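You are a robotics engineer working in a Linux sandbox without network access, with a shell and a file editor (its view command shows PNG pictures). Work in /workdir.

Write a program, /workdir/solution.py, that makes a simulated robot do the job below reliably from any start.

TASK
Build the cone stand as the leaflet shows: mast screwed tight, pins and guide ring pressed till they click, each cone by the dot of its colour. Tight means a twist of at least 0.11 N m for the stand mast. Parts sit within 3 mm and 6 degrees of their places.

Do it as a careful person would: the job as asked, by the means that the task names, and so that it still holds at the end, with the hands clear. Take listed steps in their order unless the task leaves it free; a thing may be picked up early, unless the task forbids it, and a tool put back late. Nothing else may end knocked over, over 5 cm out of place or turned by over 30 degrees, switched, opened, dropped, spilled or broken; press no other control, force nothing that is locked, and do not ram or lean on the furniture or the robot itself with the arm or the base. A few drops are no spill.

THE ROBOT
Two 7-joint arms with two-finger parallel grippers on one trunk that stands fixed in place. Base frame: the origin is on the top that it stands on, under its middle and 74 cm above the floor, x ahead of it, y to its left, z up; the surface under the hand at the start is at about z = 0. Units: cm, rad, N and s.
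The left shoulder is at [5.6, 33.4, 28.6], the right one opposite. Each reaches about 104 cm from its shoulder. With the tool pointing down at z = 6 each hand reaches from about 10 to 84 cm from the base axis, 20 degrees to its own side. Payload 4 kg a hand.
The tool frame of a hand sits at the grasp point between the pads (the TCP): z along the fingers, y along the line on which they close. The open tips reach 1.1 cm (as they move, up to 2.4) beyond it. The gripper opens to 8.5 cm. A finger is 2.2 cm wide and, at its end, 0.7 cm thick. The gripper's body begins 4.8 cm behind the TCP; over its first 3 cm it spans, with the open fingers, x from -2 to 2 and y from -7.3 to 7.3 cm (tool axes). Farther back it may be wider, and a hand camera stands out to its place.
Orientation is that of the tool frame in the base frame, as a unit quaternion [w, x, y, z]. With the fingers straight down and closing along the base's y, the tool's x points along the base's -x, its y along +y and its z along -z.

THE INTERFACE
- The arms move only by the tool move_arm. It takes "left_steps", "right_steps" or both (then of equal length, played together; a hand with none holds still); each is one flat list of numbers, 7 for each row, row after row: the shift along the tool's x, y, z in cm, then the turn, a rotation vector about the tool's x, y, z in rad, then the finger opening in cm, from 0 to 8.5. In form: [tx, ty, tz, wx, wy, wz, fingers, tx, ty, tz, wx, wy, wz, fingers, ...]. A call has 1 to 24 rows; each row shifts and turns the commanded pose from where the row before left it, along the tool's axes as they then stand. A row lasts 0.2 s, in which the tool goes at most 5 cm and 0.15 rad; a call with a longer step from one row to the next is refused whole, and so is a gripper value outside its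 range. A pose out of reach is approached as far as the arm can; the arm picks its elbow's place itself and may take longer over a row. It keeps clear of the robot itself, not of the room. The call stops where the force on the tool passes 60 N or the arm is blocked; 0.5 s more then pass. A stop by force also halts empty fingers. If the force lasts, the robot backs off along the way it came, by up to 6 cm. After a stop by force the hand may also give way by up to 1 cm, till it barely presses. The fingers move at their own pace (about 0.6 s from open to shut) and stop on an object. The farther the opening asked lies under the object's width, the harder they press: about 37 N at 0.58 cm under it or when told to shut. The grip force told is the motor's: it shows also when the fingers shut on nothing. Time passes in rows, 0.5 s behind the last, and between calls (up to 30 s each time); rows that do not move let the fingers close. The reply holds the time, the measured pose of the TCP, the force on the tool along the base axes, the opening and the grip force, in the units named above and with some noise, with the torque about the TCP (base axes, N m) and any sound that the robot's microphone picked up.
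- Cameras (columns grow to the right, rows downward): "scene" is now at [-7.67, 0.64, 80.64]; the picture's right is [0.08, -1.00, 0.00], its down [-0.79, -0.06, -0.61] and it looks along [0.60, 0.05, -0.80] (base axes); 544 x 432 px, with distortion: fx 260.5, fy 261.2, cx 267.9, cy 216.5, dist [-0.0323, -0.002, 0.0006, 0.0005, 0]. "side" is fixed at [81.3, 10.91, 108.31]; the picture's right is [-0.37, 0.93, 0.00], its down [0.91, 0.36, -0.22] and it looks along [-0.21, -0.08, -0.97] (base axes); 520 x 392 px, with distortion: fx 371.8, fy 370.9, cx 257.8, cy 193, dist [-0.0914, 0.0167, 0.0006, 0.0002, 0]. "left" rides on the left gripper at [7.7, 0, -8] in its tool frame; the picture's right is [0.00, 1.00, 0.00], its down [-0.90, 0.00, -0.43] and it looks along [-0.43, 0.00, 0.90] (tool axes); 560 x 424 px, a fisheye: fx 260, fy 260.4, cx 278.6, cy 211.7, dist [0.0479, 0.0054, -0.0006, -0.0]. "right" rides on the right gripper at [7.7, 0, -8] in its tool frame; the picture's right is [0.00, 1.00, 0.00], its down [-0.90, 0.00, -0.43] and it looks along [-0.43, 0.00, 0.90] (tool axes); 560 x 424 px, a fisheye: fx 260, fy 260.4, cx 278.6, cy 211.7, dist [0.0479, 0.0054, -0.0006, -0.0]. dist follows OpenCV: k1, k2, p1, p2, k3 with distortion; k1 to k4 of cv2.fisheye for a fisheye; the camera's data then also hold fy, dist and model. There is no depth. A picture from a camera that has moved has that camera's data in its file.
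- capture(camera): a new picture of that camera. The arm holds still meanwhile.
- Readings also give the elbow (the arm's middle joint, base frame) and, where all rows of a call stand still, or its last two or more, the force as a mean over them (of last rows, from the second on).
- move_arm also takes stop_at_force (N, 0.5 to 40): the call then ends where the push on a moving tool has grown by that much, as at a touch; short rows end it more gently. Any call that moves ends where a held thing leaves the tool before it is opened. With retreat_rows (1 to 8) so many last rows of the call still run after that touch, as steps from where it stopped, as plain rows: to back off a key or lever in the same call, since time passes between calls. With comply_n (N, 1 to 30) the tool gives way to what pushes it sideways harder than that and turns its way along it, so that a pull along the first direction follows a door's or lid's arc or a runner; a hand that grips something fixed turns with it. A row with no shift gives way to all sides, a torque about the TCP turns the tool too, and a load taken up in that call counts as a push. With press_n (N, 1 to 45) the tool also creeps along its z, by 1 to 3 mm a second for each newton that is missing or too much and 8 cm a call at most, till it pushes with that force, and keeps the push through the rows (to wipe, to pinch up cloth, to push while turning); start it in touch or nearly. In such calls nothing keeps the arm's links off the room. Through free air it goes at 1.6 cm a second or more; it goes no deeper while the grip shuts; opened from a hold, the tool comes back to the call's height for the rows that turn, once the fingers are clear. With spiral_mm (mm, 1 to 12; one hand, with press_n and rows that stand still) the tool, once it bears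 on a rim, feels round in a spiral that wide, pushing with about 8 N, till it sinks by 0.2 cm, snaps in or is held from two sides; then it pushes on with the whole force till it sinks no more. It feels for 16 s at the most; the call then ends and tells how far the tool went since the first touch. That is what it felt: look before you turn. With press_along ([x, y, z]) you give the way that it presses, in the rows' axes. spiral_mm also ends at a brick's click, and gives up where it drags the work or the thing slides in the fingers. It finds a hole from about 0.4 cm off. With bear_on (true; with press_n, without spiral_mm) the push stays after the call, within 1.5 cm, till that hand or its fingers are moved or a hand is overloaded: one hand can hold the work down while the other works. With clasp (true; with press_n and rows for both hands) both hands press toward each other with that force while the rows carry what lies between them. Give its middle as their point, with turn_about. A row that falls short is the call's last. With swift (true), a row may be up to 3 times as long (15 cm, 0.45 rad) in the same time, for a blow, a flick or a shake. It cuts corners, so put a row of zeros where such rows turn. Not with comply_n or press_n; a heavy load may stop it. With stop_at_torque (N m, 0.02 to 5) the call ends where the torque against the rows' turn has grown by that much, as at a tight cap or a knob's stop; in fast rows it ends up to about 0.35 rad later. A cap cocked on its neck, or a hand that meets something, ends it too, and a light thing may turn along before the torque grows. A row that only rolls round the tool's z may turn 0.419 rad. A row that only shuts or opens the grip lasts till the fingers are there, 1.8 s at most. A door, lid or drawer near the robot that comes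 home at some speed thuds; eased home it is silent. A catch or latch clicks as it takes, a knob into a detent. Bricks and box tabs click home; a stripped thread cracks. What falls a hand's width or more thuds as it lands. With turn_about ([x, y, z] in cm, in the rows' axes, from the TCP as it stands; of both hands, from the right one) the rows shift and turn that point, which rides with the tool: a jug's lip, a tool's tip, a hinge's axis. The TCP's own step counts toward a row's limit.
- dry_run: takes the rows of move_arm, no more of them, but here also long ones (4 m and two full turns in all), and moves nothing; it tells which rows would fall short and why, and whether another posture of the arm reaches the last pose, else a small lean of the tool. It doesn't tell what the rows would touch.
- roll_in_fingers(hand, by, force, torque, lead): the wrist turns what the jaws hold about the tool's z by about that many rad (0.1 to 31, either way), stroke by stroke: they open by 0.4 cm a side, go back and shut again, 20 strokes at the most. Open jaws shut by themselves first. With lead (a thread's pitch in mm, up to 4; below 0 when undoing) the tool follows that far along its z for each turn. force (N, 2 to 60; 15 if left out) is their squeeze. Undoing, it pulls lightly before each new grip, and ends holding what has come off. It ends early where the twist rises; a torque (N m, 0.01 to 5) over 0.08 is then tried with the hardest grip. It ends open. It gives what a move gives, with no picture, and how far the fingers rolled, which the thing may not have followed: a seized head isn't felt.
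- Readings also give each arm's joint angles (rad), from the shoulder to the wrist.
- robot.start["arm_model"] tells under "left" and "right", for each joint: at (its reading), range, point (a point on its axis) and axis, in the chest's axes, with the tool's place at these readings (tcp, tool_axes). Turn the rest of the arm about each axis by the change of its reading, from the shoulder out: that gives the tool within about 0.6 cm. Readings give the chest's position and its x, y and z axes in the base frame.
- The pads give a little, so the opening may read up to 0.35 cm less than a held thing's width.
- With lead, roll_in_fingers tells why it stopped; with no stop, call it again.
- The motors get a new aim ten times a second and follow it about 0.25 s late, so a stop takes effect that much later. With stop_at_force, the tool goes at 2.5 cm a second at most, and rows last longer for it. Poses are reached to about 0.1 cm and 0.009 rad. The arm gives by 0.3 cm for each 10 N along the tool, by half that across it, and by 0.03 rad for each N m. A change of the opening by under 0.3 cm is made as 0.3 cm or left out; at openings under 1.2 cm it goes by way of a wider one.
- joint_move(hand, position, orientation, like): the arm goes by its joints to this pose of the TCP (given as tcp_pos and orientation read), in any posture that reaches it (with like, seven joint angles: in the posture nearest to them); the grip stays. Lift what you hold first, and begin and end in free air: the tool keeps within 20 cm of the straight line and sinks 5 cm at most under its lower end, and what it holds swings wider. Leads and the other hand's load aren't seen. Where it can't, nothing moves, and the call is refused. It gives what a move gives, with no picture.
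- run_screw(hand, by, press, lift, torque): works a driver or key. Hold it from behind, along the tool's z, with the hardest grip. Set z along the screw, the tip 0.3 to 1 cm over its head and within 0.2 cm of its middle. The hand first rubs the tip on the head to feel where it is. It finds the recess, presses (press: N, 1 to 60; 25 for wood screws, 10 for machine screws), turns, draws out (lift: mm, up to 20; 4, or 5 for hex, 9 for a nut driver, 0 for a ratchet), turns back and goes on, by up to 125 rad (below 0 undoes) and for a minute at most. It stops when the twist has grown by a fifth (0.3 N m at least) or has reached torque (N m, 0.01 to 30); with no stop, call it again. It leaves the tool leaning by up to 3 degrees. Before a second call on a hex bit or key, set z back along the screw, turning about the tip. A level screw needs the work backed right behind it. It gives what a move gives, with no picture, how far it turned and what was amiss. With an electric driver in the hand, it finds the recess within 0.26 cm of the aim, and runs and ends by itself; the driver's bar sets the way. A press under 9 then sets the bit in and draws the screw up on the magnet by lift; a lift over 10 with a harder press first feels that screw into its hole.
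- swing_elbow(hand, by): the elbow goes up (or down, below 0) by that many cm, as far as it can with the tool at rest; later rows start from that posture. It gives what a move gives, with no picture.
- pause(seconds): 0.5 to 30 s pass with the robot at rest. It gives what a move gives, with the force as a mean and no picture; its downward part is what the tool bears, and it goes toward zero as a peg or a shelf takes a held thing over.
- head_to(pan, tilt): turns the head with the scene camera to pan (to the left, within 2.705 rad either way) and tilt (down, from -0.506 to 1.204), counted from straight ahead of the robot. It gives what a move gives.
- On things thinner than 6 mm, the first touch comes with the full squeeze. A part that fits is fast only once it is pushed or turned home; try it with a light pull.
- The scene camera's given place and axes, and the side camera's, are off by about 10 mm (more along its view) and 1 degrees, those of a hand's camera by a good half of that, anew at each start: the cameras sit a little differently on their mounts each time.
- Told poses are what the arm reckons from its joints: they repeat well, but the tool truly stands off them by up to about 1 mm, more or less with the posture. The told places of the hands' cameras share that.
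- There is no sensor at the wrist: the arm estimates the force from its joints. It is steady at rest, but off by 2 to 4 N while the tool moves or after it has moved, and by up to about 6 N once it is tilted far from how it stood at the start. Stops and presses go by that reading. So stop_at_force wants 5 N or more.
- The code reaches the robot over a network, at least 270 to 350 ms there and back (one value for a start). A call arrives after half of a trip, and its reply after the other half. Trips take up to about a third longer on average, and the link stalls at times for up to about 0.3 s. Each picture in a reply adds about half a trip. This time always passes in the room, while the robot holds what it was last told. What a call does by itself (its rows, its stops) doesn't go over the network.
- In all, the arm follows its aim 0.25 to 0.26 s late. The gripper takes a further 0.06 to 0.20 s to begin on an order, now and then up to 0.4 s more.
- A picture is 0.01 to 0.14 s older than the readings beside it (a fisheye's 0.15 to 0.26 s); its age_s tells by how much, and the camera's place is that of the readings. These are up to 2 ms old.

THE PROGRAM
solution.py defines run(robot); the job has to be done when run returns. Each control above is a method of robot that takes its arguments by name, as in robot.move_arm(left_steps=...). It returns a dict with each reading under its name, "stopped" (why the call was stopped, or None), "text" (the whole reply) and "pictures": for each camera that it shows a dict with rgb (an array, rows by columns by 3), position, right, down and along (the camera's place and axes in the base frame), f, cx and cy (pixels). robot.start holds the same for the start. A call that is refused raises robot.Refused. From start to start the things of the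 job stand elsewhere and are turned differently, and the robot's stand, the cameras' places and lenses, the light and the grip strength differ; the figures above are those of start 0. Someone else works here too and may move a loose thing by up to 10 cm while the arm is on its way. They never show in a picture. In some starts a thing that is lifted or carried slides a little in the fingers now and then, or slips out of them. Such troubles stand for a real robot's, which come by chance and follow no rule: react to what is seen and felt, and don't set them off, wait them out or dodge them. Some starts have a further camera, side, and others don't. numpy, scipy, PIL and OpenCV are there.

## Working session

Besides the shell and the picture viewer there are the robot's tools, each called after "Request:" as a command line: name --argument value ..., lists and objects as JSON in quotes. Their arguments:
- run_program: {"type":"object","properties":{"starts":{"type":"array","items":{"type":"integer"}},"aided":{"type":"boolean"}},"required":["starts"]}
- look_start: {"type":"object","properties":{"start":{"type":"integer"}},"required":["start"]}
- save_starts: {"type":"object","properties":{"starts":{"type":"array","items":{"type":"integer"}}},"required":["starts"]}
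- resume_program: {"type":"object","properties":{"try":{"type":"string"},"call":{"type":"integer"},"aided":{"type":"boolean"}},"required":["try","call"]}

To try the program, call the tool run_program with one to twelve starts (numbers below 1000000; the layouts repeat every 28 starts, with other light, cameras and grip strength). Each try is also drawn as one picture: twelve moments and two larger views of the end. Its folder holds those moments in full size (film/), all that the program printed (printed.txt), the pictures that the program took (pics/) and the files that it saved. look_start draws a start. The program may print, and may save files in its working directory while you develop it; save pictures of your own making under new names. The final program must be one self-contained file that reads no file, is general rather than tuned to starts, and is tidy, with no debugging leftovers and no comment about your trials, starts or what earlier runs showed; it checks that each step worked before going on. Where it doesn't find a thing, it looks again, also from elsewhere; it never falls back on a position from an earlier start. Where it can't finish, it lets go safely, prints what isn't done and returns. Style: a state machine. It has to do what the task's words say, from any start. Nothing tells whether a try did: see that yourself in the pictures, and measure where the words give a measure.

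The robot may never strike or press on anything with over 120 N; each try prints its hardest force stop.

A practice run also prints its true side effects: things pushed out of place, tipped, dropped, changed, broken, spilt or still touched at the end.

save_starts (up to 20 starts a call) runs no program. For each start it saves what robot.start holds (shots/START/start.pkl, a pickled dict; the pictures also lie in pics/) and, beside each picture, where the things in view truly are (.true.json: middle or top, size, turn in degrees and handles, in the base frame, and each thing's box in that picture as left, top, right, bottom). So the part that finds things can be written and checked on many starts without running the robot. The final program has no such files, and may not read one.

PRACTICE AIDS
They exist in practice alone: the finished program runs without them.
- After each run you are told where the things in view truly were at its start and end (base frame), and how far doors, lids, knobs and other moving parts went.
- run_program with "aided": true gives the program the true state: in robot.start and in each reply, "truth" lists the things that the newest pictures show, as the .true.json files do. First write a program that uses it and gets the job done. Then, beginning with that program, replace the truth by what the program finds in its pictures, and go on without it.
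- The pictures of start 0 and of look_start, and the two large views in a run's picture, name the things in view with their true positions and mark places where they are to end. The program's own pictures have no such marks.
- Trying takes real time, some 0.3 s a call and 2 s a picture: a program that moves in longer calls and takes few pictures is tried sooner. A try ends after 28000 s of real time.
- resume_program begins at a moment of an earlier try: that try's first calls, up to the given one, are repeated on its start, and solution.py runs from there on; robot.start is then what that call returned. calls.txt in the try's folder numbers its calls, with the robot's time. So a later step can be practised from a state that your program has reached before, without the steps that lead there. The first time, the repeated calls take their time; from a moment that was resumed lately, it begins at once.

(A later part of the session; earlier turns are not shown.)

```bash
cd /workdir; cat src/e_hand.py src/d_planning.py
```

```text
# ---------------------------------------------------------------------------- the hands

class Setback(Exception):
    """A step did not go as planned."""


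class NoWay(Setback):
    """There is no clear way to a pose; nothing has moved."""


class Link:
    """The robot, its latest readings, and whether it has heard a part click home."""

    def __init__(self, robot):
        self.robot, self.readings = robot, robot.start
        self.clicked = False

    def call(self, control, **arguments):
        try:
            self.readings = getattr(self.robot, control)(**arguments)
        except self.robot.Refused as refusal:
            raise Setback(f"{control} was refused: {refusal}") from refusal
        self.clicked |= any(sound in str(self.readings.get("heard")) for sound in ("snap", "click"))
        return self.readings

    def picture(self, camera):
        return self.robot.capture(camera=camera)["pictures"][camera]


class Hand(Arm):
    def __init__(self, link, name):
        super().__init__(name)
        self.link, self.name = link, name
        self.mount = CAMERA_MOUNT
        self.asked = min(self.opening, 8.5)
        self.load = None                    # the part in the fingers, posed in the tool frame
        self.route = None                   # the last one travelled
        self.parking = Pose((36, 62 * self.side, 33), turn((np.pi + 0.75 * self.side) * Z) @ DOWN)

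    def reading(self, name):
        return self.link.readings[f"{self.name}_{name}"]

    @property
    def pose(self):
        R = Rotation.from_quat(np.roll(self.reading("orientation"), -1)).as_matrix()
        return Pose(self.reading("tcp_pos"), R)

    @property
    def opening(self):
        return self.reading("opening")

    @property
    def here(self):
        return self.coordinates([self.pose], -self.side * self.reading("joint angles")[6])[0]

    @property
    def carried(self):
        """The load, posed in the robot's frame."""
        return Part(self.load.kind, self.pose @ self.load.pose)

    @property
    def holding(self):
        return self.asked == 0 and self.opening > 0.4

    @property
    def wound_up(self):
        """Whether the shoulder has turned over into the posture in which it soon meets its stop."""
        joints = self.reading("joint angles")
        return joints[1] < 0 or abs(joints[0]) > 2.2

    def tool_balls(self):
        if self.load:
            return np.vstack([gripper_balls(self.opening), self.load.balls])
        return np.unique(np.vstack([gripper_balls(self.opening), gripper_balls(self.asked)]), axis=0)

    def body(self):
        return self.balls(self.here[None], self.tool_balls(), np.array(self.reading("elbow")))[0]

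    def look(self):
        """Takes a picture once the arm is at rest."""
        self.link.call("pause", seconds=0.5)
        picture = self.link.picture(self.name)
        tool = Pose(self.pose.p, told_camera(picture).R @ CAMERA_MOUNT.R.T)
        return View(picture, self, tool, self.opening)

    def steps(self, poses):
        """The rows that lead from where the tool is through these poses."""
        moves = [a.inverse() @ b for a, b in zip([self.pose] + poses, poses)]
        rows = [[*move.p, *Rotation.from_matrix(move.R).as_rotvec(), self.asked] for move in moves]
        return {f"{self.name}_steps": np.ravel(rows).tolist()}

    def follow(self, poses, **options):
        """Moves through the poses. Returns whether a touch that was asked for ended the move."""
        for i in range(0, len(poses), 24):
            stopped = self.link.call("move_arm", **self.steps(poses[i:i + 24]), **options)["stopped"]
            if self.load and not self.holding:
                raise Setback(f"the {self.load.kind.name} has left the fingers")
            if stopped and not options:
                raise Setback(f"the {self.name} arm was stopped: {stopped}")
            if stopped:
                return True
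        return False

    def glide(self, goal, step=2.0, **options):
        """Goes straight to a nearby pose."""
        start = self.here
        end = self.coordinates([goal], self.twist(start[None])[0])[0]
        return self.follow(poses_of(between(start, end, step, 0.1)), **options)

    def shift(self, shift, step=2.0, **options):
        shares = np.linspace(0, 1, int(norm(shift) / step) + 2)[1:]
        return self.follow([self.pose.shifted(share * shift) for share in shares], **options)

    def centre(self, point, goal):
        """Shifts the tool until this point of its frame is at the goal, as nearly as the arm can."""
        for _ in range(3):
            miss = goal - self.pose.apply(point)
            coarse = abs(miss) > [0.056, 0.056, 0.1]
            if not coarse.any():
                break
            self.shift(miss * coarse)

    def in_reach(self, route):
        count = 24 // (len(route) - 1)
        q = np.vstack([np.linspace(a, b, count + 1)[1:] for a, b in zip(route, route[1:])])
        try:
            return "fall short" not in self.link.robot.dry_run(**self.steps(poses_of(q)))["text"]
        except self.link.robot.Refused:
            return False

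    def travel(self, goal, obstacles):
        """Goes round the obstacles to a pose."""
        router = Router(self, self.here, self.coordinates([goal])[0], self.tool_balls(), obstacles)
        route = next(filter(self.in_reach, router.routes()), None)
        if route is None:
            raise NoWay(f"the {self.name} hand finds no clear way to {goal.p.round()}")
        self.drive(route)
        if norm(self.pose.p - goal.p) > 1.0 or norm(self.pose.R - goal.R).max() > 0.08:
            raise Setback(f"the {self.name} hand fell short of {goal.p.round()}")

    def drive(self, route):
        self.route = route
        legs = [between(a, b, 3.0 if self.load else 4.3, 0.13) for a, b in zip(route, route[1:])]
        self.follow(poses_of(np.vstack([np.vstack([leg, leg[-1]]) for leg in legs])))

    def go_back(self):
        self.drive(self.route[::-1])

    def unwind(self):
        """Takes the plain posture at the parking place."""
        orientation = np.roll(Rotation.from_matrix(self.parking.R).as_quat(), 1)
        self.link.call("joint_move", hand=self.name, position=self.parking.p.tolist(),
                       orientation=orientation.tolist(), like=[-0.75 * self.side, 0.3, 0, 1.5, 0, 1.3, 0])

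    def grip(self, opening):
        self.asked = opening
        self.follow([self.pose] * 2)

    def closes_on(self, width):
        self.grip(0)
        return abs(self.opening - width) < 0.45

    @property
    def pressing_way(self):
        """Where to aim for a plumb push: under load the arm stretches away from its shoulder."""
        return unit(-Z - 0.004 * (self.pose.p - self.shoulder) * [1, 1, 0])

    def press(self, force, rows=6, **options):
        """Pushes straight down on the spot, and keeps the push up."""
        along = self.pressing_way @ self.pose.R
        self.follow([self.pose] * rows, press_n=force, press_along=along.tolist(), **options)

    def ease(self):
        """Takes a push back."""
        if self.reading("contact_force")[2] > 9:
            self.press(5)

    @staticmethod
    def viewpoints(aim, distance, leans, aside=0.0):
        """Tool poses at these leans from which the camera has aim this far ahead and to its right."""
        sight = CAMERA_MOUNT.p + distance * vec(-0.3, 0, 0.954) + aside * Y
        spins = turn(angles(16)[:, None] * Z) @ DOWN
        return [Pose(aim - R @ sight, R) for lean in leans for R in turn(lean) @ spins]


# ---------------------------------------------------------------------------- room to move

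UPPER_ARM, FOREARM, WRIST = 42.1, 31.4, 30.95
SHOULDERS = {"left": vec(5.6, 33.4, 28.6), "right": vec(5.6, -33.4, 28.6)}
ROBOT_BALLS = vec(*[(5.6, side * 33.2, z, 6.5) for side in (-1, 1) for z in range(2, 30, 4)],
                  *[(0, 0, z, 5.0) for z in range(2, 60, 4)])
TRAVEL_GAP = 2.4


class Obstacles:
    """Groups of balls (x, y, z, radius) and convex blocks (their planes) to keep clear of."""

    def __init__(self, groups, blocks):
        self.groups, self.blocks = groups, blocks

    def gaps(self, balls):
        """For each set of balls, the narrowest gap between it and any obstacle, up to 5."""
        centres, radii = balls.reshape(-1, 4)[:, :3], balls[..., 3].ravel()
        nearest = radii + 5
        middles = np.array([group[:, :3].mean(0) for group in self.groups])
        for group, middle, away in zip(self.groups, middles, cdist(middles, centres)):
            near = away - (norm(group[:, :3] - middle) + group[:, 3]).max() < nearest
            distances = (cdist(group[:, :3], centres[near]) - group[:, 3:]).min(0)
            nearest[near] = np.minimum(nearest[near], distances)
        for planes in self.blocks:
            nearest = np.minimum(nearest, (planes[:, :3] @ centres.T + planes[:, 3:]).max(0))
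        return (nearest - radii).reshape(balls.shape[:-1]).min(-1)


def block(corners, padding=0.0):
    """Planes along the faces of a convex body, and more of them that round off its edges."""
    faces = np.unique(ConvexHull(corners).equations[:, :3].round(4), axis=0)
    normals = np.vstack([faces, Z])
    sums = np.array([a + b + c for a, b, c in itertools.combinations_with_replacement(normals, 3)])
    normals = unit(sums[norm(sums) > 0.3])
    return np.c_[normals, -(corners @ normals.T).max(0) - padding]


def below(height):
    return vec((0, 0, 1, -height))


def rotations(q):
    """Tool rotations of coordinates (x, y, z, lean about x, lean about y, yaw)."""
    return turn(q[:, 3:] * [1, 1, 0]) @ turn(q[:, 5:] * Z) @ DOWN


def poses_of(q):
    return [Pose(p, R) for p, R in zip(q[:, :3], rotations(q))]


def between(start, end, step, turn_step):
    """Evenly spaced coordinates after start, up to end."""
    change = end - start
    count = int(max(norm(change[:3]) / step, (norm(change[3:5]) + abs(change[5])) / turn_step)) + 1
    return start + np.linspace(0, 1, count + 1)[1:, None] * change


class Arm:
    """Where an arm can go. Yaw is unwrapped so that the wrist never passes its stop."""

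    def __init__(self, name):
        self.shoulder = SHOULDERS[name]
        self.side = np.sign(self.shoulder[1])

    def facing(self, p, axis):
        """The yaw at which the wrist is untwisted, with the camera away from the shoulder."""
        return bearing(p - WRIST * axis - self.shoulder) + np.pi

    def coordinates(self, poses, twist=0.0):
        p, R = np.array([pose.p for pose in poses]), np.array([pose.R for pose in poses])
        lean = swing(-Z, R[:, :, 2])
        yaw = bearing((turn(-lean) @ R @ DOWN)[:, :, 0])
        near = self.facing(p, R[:, :, 2]) + twist
        return np.c_[p, lean[:, :2], near + wrap(yaw - near)]

    def twist(self, q):
        return q[:, 5] - self.facing(q[:, :3], rotations(q)[:, :, 2])

    def elbow(self, wrist, swivel):
        span = np.clip(norm(wrist - self.shoulder), 15, UPPER_ARM + FOREARM - 0.5)[:, None]
        along = unit(wrist - self.shoulder)
        out = self.side * unit(np.cross(Z, along))
        up = self.side * np.cross(along, out)
        foot = (span ** 2 + UPPER_ARM ** 2 - FOREARM ** 2) / (2 * span)
        return (self.shoulder + foot * along
                + np.sqrt(UPPER_ARM ** 2 - foot ** 2) * (np.cos(swivel) * up + np.sin(swivel) * out))

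    def strain(self, q):
        """0 in a comfortable posture, 1 at the limit of reach or of a joint, or with the upper arm plumb."""
        axis = rotations(q)[:, :, 2]
        wrist = q[:, :3] - WRIST * axis
        span = norm(wrist - self.shoulder)
        bend = np.arccos(np.sum(unit(wrist - self.elbow(wrist, 0.4)) * axis, -1).clip(-1, 1))
        twist = abs(q[:, 5] - self.facing(q[:, :3], axis))
        azimuth = bearing(wrist - self.shoulder)
        forward = np.sum((self.elbow(wrist, 0.0) - self.shoulder) * heading(azimuth), -1) / UPPER_ARM
        return np.max([(span - 65) / 7.0, (36 - span) / 9, (bend - 1.7) / 0.3, (twist - 1.8) / 0.8,
                       (abs(azimuth) - 1.5) / 0.7, (0.3 - forward) / 0.24, 0 * span], 0)

    def balls(self, q, tool_balls, elbow=None):
        """Balls that fill the hand and the arm's links in each of these postures."""
        R = rotations(q)
        wrist = q[:, :3] - WRIST * R[:, :, 2]
        centres, radii = [q[:, None, :3] + tool_balls[:, :3] @ R.transpose(0, 2, 1)], [tool_balls[:, 3]]
        share = np.linspace(0, 0.75, 4)[:, None]
        for joint in [self.elbow(wrist, s) for s in (0.0, 0.8)] if elbow is None else [elbow[None]]:
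            for end in (wrist, self.shoulder):
                centres.append(joint[:, None] + 0.8 * share * (end - joint)[:, None])
                radii.append(np.full(4, 5.0))
        centres = np.concatenate(centres, 1)
        return np.concatenate([centres, np.concatenate(radii)[:, None] + 0 * centres[..., :1]], -1)

    def stance(self, poses, sweep, tool_balls, obstacles):
        """Costs of working at each pose and along sweep from it; infinite where that can't be done."""
        q = self.coordinates(poses)
        shares = np.linspace(0, 1, int(norm(sweep) / 2.5) + 2)
        samples = q[:, None] + shares[:, None] * np.r_[sweep, 0, 0, 0]
        strain = self.strain(samples.reshape(-1, 6)).reshape(len(q), -1).max(1)
        costs = np.full(len(q), np.inf)
        headroom = np.where(tool_balls[:, 3] < 1, 0.0, np.clip(-0.3 * tool_balls[:, 2], 1.2, 7))
        for i in np.flatnonzero(strain < 1):
            balls = self.balls(samples[i], tool_balls)
            tool = balls[:, :len(tool_balls)]
            fingers = balls[0, :, 3] < 1
            gaps = vec(obstacles.gaps(balls[:, fingers]).min(), obstacles.gaps(balls[:, ~fingers]).min())
            if gaps.min() > 0.25 and np.all(tool[..., 2] - tool[..., 3] >= headroom):
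                crowding = 6 * ramp(gaps, vec(1.2, 2.0), 0.25) ** 2 + ramp(gaps, 5, 2) / 3
                costs[i] = 3 * strain[i] ** 2 + crowding @ [0.6, 1]
        return costs


class Router:
    """Finds clear ways between two postures by growing a tree from each of them."""

    SCALE = vec(1, 1, 1, 16, 16, 6)

    def __init__(self, arm, start, goal, tool_balls, obstacles):
        self.arm, self.tool_balls, self.obstacles = arm, tool_balls, obstacles
        self.ends = np.array([start, goal])
        gaps = obstacles.gaps(arm.balls(self.ends, tool_balls))
        self.end_gaps, self.end_strains = np.minimum(gaps, 0.7 * gaps) - 0.1, arm.strain(self.ends)
        self.random = np.random.default_rng(0)

    def clear(self, q):
        """Near an end, as little room will do as there is at that end."""
        level = self.SCALE * [1, 1, 0.1, 1, 1, 1]
        away = cdist(q * level, self.ends * level)
        free = self.arm.strain(q) <= np.maximum((self.end_strains + 0.15 - 0.004 * away).max(1), 1)
        need = np.minimum((self.end_gaps + 0.1 * away).min(1), TRAVEL_GAP)
        if free.any():
            free[free] = self.obstacles.gaps(self.arm.balls(q[free], self.tool_balls)) >= need[free]
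        return free

    def joined(self, a, b):
        return self.clear(between(a, b, 1.2, 0.1)).all()

    def length(self, path):
        return norm(np.diff(path, axis=0) * self.SCALE).sum() + 3 * len(path)

    def grow(self, tree, target):
        """Extends the nearest branch toward the target; returns it and whether it got there."""
        branch = tree[norm((np.array([branch[-1] for branch in tree]) - target) * self.SCALE).argmin()]
        q = between(branch[-1], target, 1.2, 0.1)
        count = np.r_[self.clear(q), False].argmin()
        if count == len(q) or count > 2:
            branch = branch + [q[-1] if count == len(q) else q[count - 2]]
            tree.append(branch)
        return branch, count == len(q)

    def connect(self):
        trees = [[[end]] for end in self.ends]
        for i in range(600):
            near, far = trees[i % 2], trees[1 - i % 2]
            origin = near[self.random.integers(len(near))][-1]
            turning = self.random.random() ** 2
            scatter = self.random.normal(size=6) * [12, 12, 6, 0.3 * turning, 0.3 * turning, 1.2 * turning]
            lift = vec(0, 0, self.random.uniform(0, 14), 0, 0, 0)
            branch, _ = self.grow(near, origin + lift + scatter * (i % 6 > 1))
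            other, met = self.grow(far, branch[-1])
            if met:
                return (branch + other[-2::-1])[::1 - 2 * (i % 2)]
        return None

    def shortened(self, path):
        for _ in range(25 * (len(path) - 2)):
            i, j = np.sort(self.random.integers(len(path) - 1, size=2))
            s, t = np.clip(self.random.uniform([-0.6, 0], [1, 1.6]), 0, 1)
            a, b = path[i] + s * (path[i + 1] - path[i]), path[j] + t * (path[j + 1] - path[j])
            trial = path[:i + 1] + [a] * bool(s > 0) + [b] * bool(t < 1) + path[j + 1:]
            if i < j and self.length(trial) < self.length(path) - 0.3 and self.joined(a, b):
                path = trial
        return path

    def routes(self):
        """Lists of postures from start to goal, short ones first."""
        if self.joined(*self.ends):
            yield list(self.ends)
        for _ in range(2):
            paths = itertools.takewhile(bool, (self.connect() for _ in range(3)))
            yield from sorted(map(self.shortened, paths), key=self.length)


# ---------------------------------------------------------------------------- grasps

def grasp_pose(kind, height, lean):
    """The tool in a part's frame, with the pads' middle at this height and leaning about their axis."""
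    R = turn(lean * Y) @ DOWN
    return Pose(height * Z - (tip_reach(kind.grip_width) - PAD_LENGTH / 2) * R[:, 2], R)


def spun(pose, spins):
    return [pose @ Pose(R=turn(spin * Z)) for spin in spins]


def seat_spins(kind):
    """The turns about its axis that leave an upright part looking the same."""
    return angles(4 if kind is RING else 24)


def grasps(part, height, lean, floor):
    """Ways to take a part at this lean: the tool in the part's frame, and the tool's poses for it.

    Beside a lying part the fingertips stay above floor.
    """
    kind = part.kind
    grasp = grasp_pose(kind, height, lean)
    if part.upright:
        yield grasp, [pose @ grasp for pose in spun(part.pose, seat_spins(kind))]
        return
    level = slanting(part.pose.p, bearing(part.pose.axis), part.pose.tilt)
    for frame in spun(level, [0, -0.25, 0.25, np.pi, np.pi - 0.25, np.pi + 0.25]):
        tool = frame @ grasp
        if tool.axis[2] > -0.45:
            continue
        corners = vec(*[(x, side * (opening / 2 + 0.7), tip_reach(opening)) for x in (-1.1, 1.1)
                        for side in (-1, 1) for opening in (kind.grip_width, kind.opening)])
        rise = max(floor - tool.apply(corners)[:, 2].min(), 0)
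        upward = Z - tool.R[2, 1] * tool.R[:, 1]
        tool = tool.shifted(rise * upward / upward[2])
        pad = frame.local(tool.apply(vec(*[(x, 0, tip_reach(kind.grip_width)) for x in (-1.1, 1.1)])))
        if (np.sign(lean) * pad[:, 0]).min() < -0.15:
            yield frame.inverse() @ tool, [tool]
```

```bash
cd /workdir; cat src/c_search.py; cat dev_tail.py; cat tu.py
```

```text
# ---------------------------------------------------------------------------- searching

def evidence(views, look, points):
    """How well each set of points (last but one axis) fits the material, over views with their masks."""
    total, count = 0.0, 0.3 * points.shape[-2]
    for view, mask in views:
        image = np.dstack([view.look(look) * mask, 255 * mask])
        weight = np.minimum(0.16 / view.pixel_size(points), 1) ** 2 / 255
        sums = (view.read(image, view.project(points)) * weight[..., None]).sum(-2)
        total, count = total + sums[..., 0], count + sums[..., 1]
    return total / count


def attitudes(kind, astray):
    """The ways a part may rest, as groups of poses over the origin that share their height."""
    if kind is MAST:
        standing, lying = ([TRAY_FLOOR, 2.6], [kind.lying]) if astray else ([], [(CRADLE_AXIS, 0.0)])
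    elif not astray:
        standing, lying = [PIN_IN_RACK if kind is PIN else TRAY_FLOOR], []
    elif kind is RING:
        standing, lying = [BASE_TOP], []
    else:
        standing, lying = [BASE_TOP], [(kind.lying[0] + level, kind.lying[1]) for level in (0.2, BASE_TOP)]
    spins = angles(72)[:18] if kind is RING else [0.0]
    return ([[Pose(height * Z, turn(spin * Z)) for spin in spins] for height in standing]
            + [[slanting(height * Z, yaw, np.pi / 2 - rise) for yaw in angles(int(7 * kind.length))]
               for height, rise in lying])


def seeds(views, look, height, limit):
    """Places at this height that have the material's colour in most views, the clearest first."""
    points = [np.zeros((0, 3))]
    for view, mask in views:
        rows, columns = np.nonzero((view.look(look) * mask)[::2, ::2] > 127)
        rays = view.rays(2.0 * np.c_[columns, rows])
        rays = rays[rays[:, 2] < -0.3]
        points.append(view.camera.p + rays * (height - view.camera.p[2]) / rays[:, 2:])
    points = np.unique(np.round(np.vstack(points) / 0.35), axis=0) * [0.35, 0.35, 0] + height * Z
    points = points[(points[:, 0] > 0) & (norm(points) < 100)]
    scores = evidence(views, look, points[:, None])
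    order = np.argsort(-scores)[:limit]
    return points[order[scores[order] > 0.3]]


def guesses(views, kind, astray, known):
    """Rough poses of parts of this kind other than the known ones, the likeliest first."""
    solid, found = kind.solids[0], []
    bodies = [part.pose.apply(piece.skin) for part in known for piece in part.kind.solids]
    views = [(view, view.without(bodies)) for view in views]
    for group in attitudes(kind, astray):
        centres = seeds(views, solid.look, group[0].at(solid.middle)[2], 6000)
        for part in known:
            centres = centres[(cdist(centres, part.balls[:, :3]) - part.balls[:, 3]).min(1) > 0.3]
        if len(group) > 1:
            centres = centres[::1 + len(centres) * len(group) // 12000]
        turns = np.array([pose.R for pose in group])

        def probe(look, points):
            offsets = (points - solid.middle * Z) @ turns.transpose(0, 2, 1)
            batches = np.array_split(centres, 1 + len(centres) * offsets.size // 300000)
            return np.vstack([evidence(views, look, batch[:, None, None] + offsets) for batch in batches])

        scores = probe(solid.look, solid.inside) - 0.6 * probe(solid.look, solid.around)
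        if len(group) > 1:
            scores = scores * (0.15 + probe("edge", kind.rims))
        for i in np.flatnonzero(scores.max(1, initial=0) > 0.08):
            R = turns[scores[i].argmax()]
            found.append((scores[i].max(), centres[i], Pose(centres[i] - solid.middle * R[:, 2], R)))
    kept = []
    for _, centre, pose in sorted(found, key=lambda entry: -entry[0]):
        if all(norm(centre - other) > solid.r.max() + 0.8 for other in kept):
            kept.append(centre)
            yield pose


def fit_resting(views, part, others, slack):
    """Refits a loose part that may be off by about slack; also gives the share of matching outline."""
    kind, pose = part.kind, part.pose
    height = slack / 2 if len(views) > 1 else 0.03
    yaw = 0.1 if kind is RING else 1e-3 if part.upright else slack / kind.length
    veers = [0] if part.upright else vec(0, -1, 1, -2, 2) * yaw
    if not part.upright and len(views) > 1 and kind is not MAST:
        veers = np.r_[veers, veers[:3] + np.pi]
    pivot = pose.at(kind.solids[0].middle)
    spread = vec(slack, slack, height, 1e-3, 1e-3, yaw)
    plumb = pose.turned(swing(pose.axis, Z), pivot) if part.upright else pose
    part, share = max((fit_part(views, kind, plumb.turned(veer * Z, pivot), others, spread) for veer in veers),
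                      key=lambda fit: fit[1])
    rivals = [fit_part(views, kind, pose, others, spread)] if norm(pose.axis - plumb.axis) > 0.01 else []
    if len(views) > 1 and 0.25 < share < 0.7:
        rivals.append(fit_part(views, kind, part.pose, others, spread + [0, 0, 0, 0.08, 0.08, 0]))
    return max([(part, share), *(fit for fit in rivals if fit[1] > share + 0.12)], key=lambda fit: fit[1])


def fit_held(views, part, tool, others):
    """Refits a part in the fingers. Gives the part, the matching share, and whether it has slid."""
    kind, pivot = part.kind, tool.at(0.5)
    spread = vec(0.15, 0.015, 0.2, 0.004, 0.02, 0.03 if kind is RING else 1e-3)
    swivels = vec(-2, -1, 0, 1, 2) * (0.02 if kind is PIN else 0.4 / norm(part.pose.p - pivot))
    firm = spread * (1 if len(views) > 1 else vec(0.1, 0.5, 0.3, 0.3, 0.1, 1))
    best = first = fit_part(views, kind, part.pose, others, firm, tool.R)
    slides = [(along * part.pose.axis, 0 * Z) for along in (-1.2, -0.8, -0.4, 0.4)]
    slides += [(across * tool.R[:, 0], 0 * Z) for across in (-0.35, 0.35)]
    slides += [(0 * Z, angle * tool.R[:, 1]) for angle in swivels]
    if kind in TAPERED and len(views) > 1:
        slides += [(0 * Z, angle * tool.R[:, 0]) for angle in (-0.1, 0.1)]
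        spread[[1, 3]] = 0.05, 0.03
    for gain in (0.1, 0.03, 0.03):
        starts = [best[0].pose.turned(rotvec, pivot).shifted(shift) for shift, rotvec in slides]
        rival = max((fit_part(views, kind, start, others, spread, tool.R) for start in starts),
                    key=lambda fit: fit[1])
        if rival[1] < best[1] + gain:
            break
        best = rival
    return *best, best is not first


def presence(views, part, others):
    """In how many views a part's place can be seen, and how well its colour fills that place."""
    seen, fill = np.array([filling(view, part, others) for view in views]).T
    seen = ramp(seen, 0.2, 0.8) * [view.pixel_size(part.centre) < 0.24 for view in views]
    return seen.sum(), fill @ seen / max(seen.sum(), 1e-9)


def facing_views(views, part, others, count=5):
    """The views that show a part best."""
    worth = [filling(view, part, others)[0] / view.pixel_size(part.centre) for view in views]
    return [views[i] for i in np.argsort(worth)[::-1][:count] if worth[i] > 0.3 * max(worth)]


def confirmed(views, part, others):
    """How well the views bear a part out (zero if they don't), and the part at its refitted pose."""
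    views = facing_views(views, part, others)
    if len(views) < 2 or presence(views, part, others)[1] < 0.2:
        return 0.0, part
    for _ in range(4):
        before = part.centre
        part, share = fit_resting(views, part, others, 0.5)
        if share < 0.4 or norm(part.centre - before) < 0.15:
            break
    seen, fill = presence(views, part, others)
    plausible = seen > 1.3 and fill > 0.45 and share > 0.55 and part.bottom > -0.7
    return plausible * share * np.sqrt(fill), part


def missing(kind, parts):
    return KIT[kind] - sum(part.kind is kind for part in parts)


def find_parts(views, known, allowed):
    """Adds the parts of the kit that are missing from known, as far as the views show them."""
    parts = list(known)
    for astray, kind in itertools.product((False, True), (*CONES.values(), RING, MAST, PIN, HOLDER)):
        wanted, trials = missing(kind, parts), []
        poses = (pose for pose in guesses(views, kind, astray, parts) if allowed(pose.p))
        for pose in itertools.islice(poses, wanted and wanted + 8):
            quality, part = confirmed(views, Part(kind, pose), parts)
            trials = distinct(trials + [(quality, part)], parts)[:wanted]
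            if len(trials) == wanted and trials[-1][0] > 0.68:
                break
        parts += [part for _, part in trials]
    return parts


def distinct(trials, known):
    """The confirmed trials that get in the way of no known part and of no better trial, the best first."""
    kept = []
    for quality, part in sorted(trials, key=lambda trial: -trial[0]):
        if quality and not any(overlap(part, other) for other in known + [trial[1] for trial in kept]):
            kept.append((quality, part))
    return kept


def overlap(part, other):
    return (cdist(part.balls[:, :3], other.balls[:, :3])
            < 0.6 * (part.balls[:, 3:] + other.balls[:, 3]) - 0.2).any()


def find_leaflet(view, base):
    """The pose of the leaflet's stand, from its outline against the bare table, and its score."""
    sheet = vec(*[(x, -9.65 + 14.85 * t, 26.5 * t) for x in (-19.5, -10, 0, 10, 19.5) for t in (0.04, 0.5, 0.96)],
                *[(x, y, 0) for x in (-19.5, 0, 19.5) for y in (0, 8.2)])
    beside = vec(*[(x, -9.65 + 14.85 * t, 26.5 * t) for x in (-23, 23) for t in (0, 0.5, 1)],
                 *[(x, y, 0) for x in (-23, 23) for y in (0, 9)],
                 *[(x, y, 0) for x in (-20, -10, 0, 10, 20) for y in (-11.5, 11.5)])

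    def ranked(xs, ys, yaws):
        places = np.stack(np.meshgrid(xs, ys, 0), -1).reshape(-1, 1, 3)
        places = places[norm(places[:, 0] - base.p) > 20]
        results = []
        for yaw in yaws:
            R = turn(yaw * Z)
            inner, outer = view.project(places + sheet @ R.T), view.project(places + beside @ R.T)
            scores = ((view.shows(inner) - view.like("table", inner)).mean(1) ** 3
                      * view.like("table", outer).mean(1))
            results.append((scores.max(), *places[scores.argmax(), 0, :2], yaw))
        return sorted(results, reverse=True)

    rough = ranked(np.arange(4, 70, 1.5), np.arange(-55, 55, 1.5), angles(60))
    steps = np.linspace(-1, 1, 11)
    score, *place = max(ranked(x + 2 * steps, y + 2 * steps, yaw + 0.07 * steps)[0] for _, x, y, yaw in rough[:10])
    return level_pose(place), score


# ======== development only
import pickle, time, traceback, sys, builtins
OUT = []
def say(*a): OUT.append(' '.join(map(str, a)))
def print(*a, **k): say('!!', *a); builtins.print(f'{REC[0].t:.0f}s [{len(REC[0].log)-1}]', *a)
REC = []; DROPS = 0
def dump_pose(p): return None if p is None else (p.p.copy(), p.R.copy())
NAMES = {'stand mast': 'mast', 'spool pin': 'pin', 'cone holder': 'holder', 'guide ring': 'guide ring', **{f'{c} rayon cone': f'{c} cone' for c in COLOURS}}
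class Recorder:
    def __init__(s, robot):
        s.r = robot; s.start = robot.start; s.Refused = robot.Refused; s.job = None; s.state = ''; s.t = 0; s.truth = []
        s.log = [('start', {}, s.slim(robot.start), None)]
    def slim(s, r):
        r = dict(r)
        if 'pictures' in r: r['pictures'] = {c: {k: v for k, v in p.items() if k != 'rgb'} for c, p in r['pictures'].items()}
        return r
    def belief(s):
        j = s.job; b = j.bench
        return dict(state=s.state, base=dump_pose(b.base), leaflet=dump_pose(b.leaflet), hand=j.hand and j.hand.name,
                    slot=j.slot and (j.slot.kind.name, j.slot.place), parts=[(p.kind.name, dump_pose(p.pose), bool(p.slot)) for p in b.parts],
                    hands={h.name: dict(mount=dump_pose(h.mount), opening=h.opening, tool=dump_pose(h.pose), load=h.load and (h.load.kind.name, dump_pose(h.load.pose))) for h in j.hands})
    def true_error(s, part):
        c = [t for t in s.truth if NAMES.get(t['name']) == part.kind.name]
        if not c: return ''
        t = min(c, key=lambda t: norm(part.centre - t['centre']))
        return f' ERR {P3(part.centre - t["centre"])} tilt {np.degrees(part.pose.tilt):.0f}/{t.get("tilt", 0)}'
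    def dropping(s, name, kw):
        j = s.job
        if not DROPS or name != 'move_arm' or s.state not in ('carry', 'hand_over', 'align') or not j.hand.load or j.hand.name + '_steps' not in kw or len(kw) > 1: return None
        if 'rng' not in s.__dict__:
            s.rng = np.random.default_rng(int(abs(s.start['left_tcp_pos'][0] * 1000 + s.start['right_tcp_pos'][1] * 77777)))
            s.todo = list(s.rng.choice(['mast', 'pin', 'holder', 'cone', 'ring'], DROPS, replace=False, p=[.12, .22, .24, .28, .14])); say('DROPS', s.todo)
        kind = j.hand.load.kind.name.split()[-1]; rows = np.reshape(kw[j.hand.name + '_steps'], (-1, 7))
        if kind not in s.todo: return None
        if s.state == 'align':
            if s.rng.random() < 0.4: return None
            rows = np.vstack([rows, np.zeros((3, 7))])
        elif len(rows) < 5 or s.rng.random() < 0.45: return None
        s.todo.remove(kind); i = s.rng.integers(0, min(len(rows) - 2, 8 if kind == 'ring' else 20)); rows = rows[:i + 3].copy(); rows[i:, 6] = min(j.hand.opening + 1.6, 8.5)
        rows = np.vstack([rows, np.zeros((4, 7))]); r = s.r.move_arm(**{j.hand.name + '_steps': rows.ravel().tolist()})
        r['stopped'] = 'dropped on purpose'; print('DROP', kind, 'at', r[j.hand.name + '_tcp_pos']); return r
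    def __getattr__(s, name):
        def f(**kw):
            bel = s.belief()
            try:
                r = s.dropping(name, kw) or getattr(s.r, name)(**kw)
            except s.Refused as e:
                s.log.append((name, kw, 'REFUSED ' + str(e), bel)); say('REFUSED', name, e); raise
            s.log.append((name, kw, s.slim(r), bel)); s.t = r.get('time_s', s.t)
            if name == 'capture' and 'truth' in r: s.truth = r['truth'] if isinstance(r['truth'], list) else r['truth'].get('things', [])
            opts = {k: v for k, v in kw.items() if 'steps' not in k and 'along' not in k}
            j = s.job; info = ''
            if name == 'move_arm' and s.state in DETAIL and j.hand.load and j.hand.name + '_steps' in kw:
                old, j.link.readings = j.link.readings, r
                c = j.bench.base.inverse() @ j.hand.carried.pose
                info = f'at {P3(c.p - j.slot.place)} ax {np.round(c.axis[:2], 3).tolist()} F {j.hand.reading("contact_force")} op {j.hand.opening}'
                j.link.readings = old
            if name == 'roll_in_fingers': info = f'rolled {r.get("fingers rolled")}'; opts = ''
            if info or r.get('stopped') or r.get('heard') or name == 'joint_move':
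                st = str(r.get('stopped') or '')
                say(f'      [{len(s.log)-1}]', name.replace('move_arm', ''), opts or '', 'touch' if 'as much as was asked' in st else st[:150], r.get('heard') or '', info)
            if r.get('heard') and s.state not in ('click',): builtins.print(f'{s.t:.0f}s heard', r['heard'], 'in', s.state)
            if name == 'dry_run' and 'fall short' in r['text']: say('      dry', r['text'][:200])
            return r
        return f
DETAIL = ('align', 'enter', 'insert', 'settle', 'click', 'start_thread')
def P3(v): return np.round(v, 2).tolist()
def deg(R): return np.round(np.degrees(Rotation.from_matrix(R).as_rotvec()), 1).tolist()
def instrument(rec):
    def wrap_state(name):
        f = getattr(Job, name)
        def g(self):
            t = time.process_time(); rec.state = name
            try: return f(self)
            finally:
                h = self.hand; b = self.bench; info = ''
                if name == 'choose' and self.plan: p = self.plan; info = f'{p.part.kind.name} at {P3(p.part.centre)} {p.hand.name} cost {p.cost:.1f} lean {np.degrees(np.pi-p.grasp.tilt):.0f} -> {P3(self.slot.pose(b.base).p)}' + (f' SET {P3(p.setting.p)}' if p.setting else '')
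                if name in ('overlook', 'calibrate', 'relocate') and b.base: info = f'base {P3(b.base.p)} {np.degrees(b.base.yaw):.1f} leaflet {P3(b.leaflet.p)} {np.degrees(b.leaflet.yaw):.0f}'
                if name == 'survey': info = f'{len(b.parts)}: ' + ' | '.join(f'{p.kind.name[:4]} {np.round(p.centre,1).tolist()}' + ('' if p.upright else 'L') for p in b.loose())
                if name == 'approach': info = f'{P3(self.plan.part.centre)}'
                if name in ('grasp', 'hand_over', 'examine') and h.load: info = f'op {h.opening} in hand {P3(h.load.pose.p)} axis {np.round(h.load.pose.axis,3).tolist()} base {P3(b.base.p)} {np.degrees(b.base.yaw):.1f}'
                if name in ('tighten', 'verify'): info = f'base {P3(b.base.p)} {np.degrees(b.base.yaw):.1f}'
                say(f'{rec.t:6.0f}s [{len(rec.log)-1}] cpu {time.process_time()-t:4.1f} {name} {info}')
        g.__name__ = name
        setattr(Job, name, g)
    for n in 'overlook calibrate survey choose approach grasp hand_over carry examine steady align enter insert settle click start_thread tighten release verify recover give_up finish put_back inspect relocate set_aside'.split():
        if hasattr(Job, n): wrap_state(n)
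    fp = fit_part
    def fit_logged(views, kind, pose, *a, **k):
        part, share = fp(views, kind, pose, *a, **k)
        caller = traceback.extract_stack()[-2].name
        if rec.state != 'survey' and caller not in ('fit_held', '<genexpr>', 'fit_resting'): say(f'      fit {caller} {kind.name} x{len(views)} share {share:.2f} moved {P3(part.pose.p-pose.p)} {deg(part.pose.R@pose.R.T)}' + rec.true_error(part))
        return part, share
    globals()['fit_part'] = fit_logged
    def logged(name):
        f = globals()[name]
        def g(views, part, *a):
            r = f(views, part, *a)
            if rec.state != 'survey': say(f'      {name} {part.kind.name} x{len(views)} share {r[1]:.2f} {"SLID" if r[2:] and r[2] else ""} moved {P3(r[0].pose.p-part.pose.p)} {deg(r[0].pose.R@part.pose.R.T)}' + rec.true_error(r[0]) + ' was' + rec.true_error(part).split('tilt')[0])
            return r
        globals()[name] = g
    logged('fit_held'); logged('fit_resting')
def run(robot):
    rec = Recorder(robot); REC.append(rec); instrument(rec); t = time.time()
    try: rec.job = Job(rec); rec.job.run()
    except Exception: builtins.print(traceback.format_exc()); say(traceback.format_exc())
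    finally:
        if type(robot).__name__ != "Mock":
            pickle.dump(rec.log, open('log.pkl', 'wb')); open('dev.txt', 'w').write('\n'.join(OUT) + '\n')
import pickle,glob,json,sys,time
from sol import *
class H:  # stand-in for a hand
    def __init__(s): s.mount=CAMERA_MOUNT
def qR(q): return Rotation.from_quat([q[1],q[2],q[3],q[0]]).as_matrix()
OFF={'left':vec(0.019,-0.013,0.022),'right':vec(-0.074,-0.1,-0.096)}
def mk(pic,hand,opening,off):
    t=told_camera(pic).shifted(-off)@CAMERA_MOUNT.inverse()
    return View(pic,hand,t,opening)
def old(f,h,hand,op=None):
    pic,r=pickle.load(open(f,'rb')); return mk(pic,hand,r.get(h+'_opening',8.5) if op is None else op,OFF[h])
def start(s):
    d=pickle.load(open(f'shots/{s}/start.pkl','rb')); V={}
    for c,p in d['pictures'].items():
        if c in('left','right'): V[c]=View(p,H(),Pose(d[c+'_tcp_pos'],qR(d[c+'_orientation'])),8.5)
        else: V[c]=View(p)
    th={}
    for f in glob.glob(f'shots/{s}/pics/*.true.json'):
        for t in json.load(open(f))['things']: th[(t['name'],tuple(t['centre']))]=t
    return d,V,list(th.values())
def draw(v,parts,others=(),sc=2,mask=True,box=None):
    im=np.clip(v.rgb*(1 if not mask else (0.75+0.25*v.usable[...,None]))+(0 if not mask else (1-v.usable[...,None])*np.array([0,40,0])),0,255).astype(np.uint8)
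    im=cv2.resize(im,None,fx=sc,fy=sc,interpolation=cv2.INTER_CUBIC)
    allp=[]
    for p in parts:
        for pts,n,o,w,sw in part_edges(v,p,[q for q in list(parts)+list(others) if q is not p],2):
            u=v.project(pts); allp.append(u)
            for a,oo,ww in zip(u,o,w):
                cv2.circle(im,tuple(((a+0.5)*sc*8-4).astype(int)),6,(0,255,0) if ww>0.2 and abs(oo)<1.1 else (255,0,0),-1,shift=3)
    if box and allp and len(np.vstack(allp)):
        c=(np.vstack(allp).min(0)+np.vstack(allp).max(0))/2*sc
        im=cv2.getRectSubPix(im,(box,box),tuple(map(float,c)))
    return im
def save(ims,cols,f='v.png'):
    Hh=max(i.shape[0] for i in ims);W=max(i.shape[1] for i in ims)
    ims=[cv2.copyMakeBorder(i,0,Hh-i.shape[0],0,W-i.shape[1],0) for i in ims]
    while len(ims)%cols: ims.append(np.zeros_like(ims[0]))
    cv2.imwrite(f,np.vstack([np.hstack(ims[i:i+cols]) for i in range(0,len(ims),cols)])[:,:,::-1])
def hands0():
    out={}
    for h in ('left','right'):
        hd=H(); vs=[old(f'runs/004_start0/cal_{h}_{i}.pkl',h,hd) for i in range(9)]
        b,sc=find_base(vs[0]); b,n=fit_base(vs[0],b,[])
        m,b,e=fit_mount(vs,[base_marks(v,b,[],0.6) for v in vs],b); hd.mount=m; out[h]=hd
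    return out
def truth_parts(th):
    out=[]
    for t in th:
        n=t['name']; c=vec(*t['centre'])
        if 'rayon' in n: out.append(Part(CONES[n.split()[0]],Pose(c-5*Z)))
        elif 'holder' in n: out.append(Part(HOLDER,Pose(c-2.1*Z)))
        elif 'pin' in n: out.append(Part(PIN,Pose(c-4.4*Z)))
        elif 'ring' in n: out.append(Part(RING,Pose(c-1.35*Z,turn(np.radians(t['yaw'])*Z))))
        elif 'mast' in n:
            a=heading(np.radians(t['yaw'])-np.pi/2); a=a if abs(t['yaw'])>20 else -a; out.append(Part(MAST,Pose(c-10.6*a,turn(swing(Z,a)))))
    return out
def mounts0():
    out={}
    for h,m in pickle.load(open('mounts0.pkl','rb')).items():
        out[h]=H(); out[h].mount=m
    return out
def profile_view(v,part,rmax=3.0,res=0.01,pad=0.8):
    """picture resampled on the plane through the axis that faces the camera"""
    e=part.pose.local(v.camera.p); side=heading(bearing(e)+np.pi/2)
    hs=np.arange(part.kind.length+pad,-pad,-res); rs=np.arange(-rmax,rmax,res)
    pts=hs[:,None,None]*Z+rs[None,:,None]*side
    im=np.clip(255*(v.read(v.rgb,v.project(part.pose.apply(pts)),cv2.INTER_CUBIC).clip(0,255)/255)**0.6,0,255).astype(np.uint8).copy()
    for s in part.kind.solids:
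        for sg in(-1,1):
            cv2.polylines(im,[np.c_[(sg*s.r+rmax)/res,(hs[0]-s.h)/res].astype(np.int32)],False,(255,0,0),1)
    return im
import os
def pics_of(run):
    out=[]
    for f in sorted(glob.glob(f'runs/{run}/pics/*.png'),key=lambda f:int(os.path.basename(f).split('_')[0])):
        n,c=os.path.basename(f)[:-4].split('_')
        p=json.load(open(f[:-4]+'.json')); p['rgb']=cv2.imread(f)[:,:,::-1].copy(); out.append((int(n),c,p))
    return out
def raw_views(run,s,count=None):
    d,V,th=start(s); hands={}; off={}
    for h in('left','right'):
        hands[h]=H(); hands[h].name=h
        off[h]=told_camera(d['pictures'][h]).p-(Pose(d[h+'_tcp_pos'],qR(d[h+'_orientation']))@CAMERA_MOUNT).p
    vs=[]
    for n,c,p in pics_of(run):
        if n and c in hands:
            v=mk(p,hands[c],8.5,off[c]); v.n=n; vs.append(v)
            if len(vs)==count: break
    return vs,hands,th
def load(run):
    """log entries, with the pictures put back"""
    log=pickle.load(open(f'runs/{run}/log.pkl','rb')); pics=[x for x in pics_of(run) if x[0]>0]
    i=0
    for e in log[1:]:
        if e[0]=='capture' and not isinstance(e[2],str):
            c=e[1]['camera']
            while pics[i][1]!=c: i+=1
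            e[2]['pictures'][c]['rgb']=pics[i][2]['rgb']; e[2]['n']=pics[i][0]; i+=1
    return log
def log_views(log):
    hands={}
    for h in('left','right'): hands[h]=H(); hands[h].name=h
    vs=[]
    for k,(name,kw,r,b) in enumerate(log):
        if name=='capture' and kw['camera'] in hands:
            h=kw['camera']; bh=b['hands'][h]; pic=r['pictures'][h]; v=mk(pic,hands[h],bh['opening'],bh['offset']) if 'offset' in bh else View(pic,hands[h],Pose(bh['tool'][0],told_camera(pic).R@CAMERA_MOUNT.R.T),bh['opening']); v.k=k; v.n=r['n']; v.bel=b; v.reply=r; vs.append(v)
    return vs,hands
def true_things(s): return start(s%28)[2]
def calibrated(run,s=None):
    s=int(run.split('start')[1]) if s is None else s
    log=load(run); vs,hands=log_views(log); th=true_things(s)
    T=[t for t in th if 'base' in t['name']][0]; base=level_pose([*T['centre'][:2],np.radians(T['yaw'])])
    for h,hd in hands.items():
        cv=[v for v in vs if v.hand is hd and v.bel['state']=='calibrate']; sg=[]
        for v in cv:
            b,sc=find_base(v,base.p,4); b=level_pose([*b.p[:2],base.yaw+wrap(b.yaw-base.yaw,np.pi/2)])
            sg.append(base_marks(v,fit_base(v,b,[])[0],[],0.4))
        hd.mount,b,e=fit_mount(cv,sg,base)
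    for v in vs: v.remount(v.hand.mount)
    return log,vs,b,th
_tp=truth_parts
def cached(r):
    f=f'cache/{r}.pkl'
    if not os.path.exists(f):
        os.makedirs('cache',exist_ok=True)
        log,vs,base,th=calibrated('014_start'+r)
        pickle.dump(([(v.reply['pictures'][v.hand.name],v.hand.name,(v.hand.mount.p,v.hand.mount.R),(v.tool.p,v.tool.R),v.opening,v.bel['state']) for v in vs],(base.p,base.R),vs[-1].bel['leaflet'],th),open(f,'wb'))
    raw,base,leaf,th=pickle.load(open(f,'rb')); vs=[]
    for pic,h,m,t,op,st in raw:
        hd=H(); hd.name=h; hd.mount=Pose(*m); v=View(pic,hd,Pose(*t),op); v.state=st; vs.append(v)
    base=Pose(*base); aim=lambda v: v.tool.apply(CAMERA_MOUNT.p+34*vec(-0.3,0,0.954))
    cal=[v for v in vs if v.state=='calibrate']; sv=sorted([v for v in vs if v.state=='survey'],key=lambda v:norm(aim(v)-base.p))
    return cal,sv,base,Pose(*leaf),truth_parts(th)
KINDS={k.name:k for k in KIT}
def replay(run):
    log=load(run); vs,hands=log_views(log)
    for v in vs:
        v.hand.mount=Pose(*log[-1][3]['hands'][v.hand.name]['mount']); v.remount(v.hand.mount); v.state=v.bel['state']
        v.base=v.bel['base'] and Pose(*v.bel['base']); v.parts=[Part(KINDS[n],Pose(*p)) for n,p,s in v.bel['parts']]
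        l=v.bel['hands'][v.hand.name]['load']; v.load=l and Part(KINDS[l[0]],v.tool@Pose(*l[1]))
    return log,vs
class FakeLink:
    def __init__(s,r): s.readings=r
def bench_at(log,k):
    """the bench as believed at call k"""
    r=next(e[2] for e in log[k-1::-1] if not isinstance(e[2],str) and 'left_tcp_pos' in e[2]); b=log[k][3]
    link=FakeLink(r); hands=[Hand(link,n) for n in('left','right')]; bench=Bench(hands)
    bench.base=Pose(*b['base']); bench.leaflet=Pose(*b['leaflet']); bench.unseen=-9
    bench.parts=[Part(KINDS[n],Pose(*p)) for n,p,s in b['parts']]
    for p,(n,_,s) in zip(bench.parts,b['parts']): p.slot=s or None
    return bench
```

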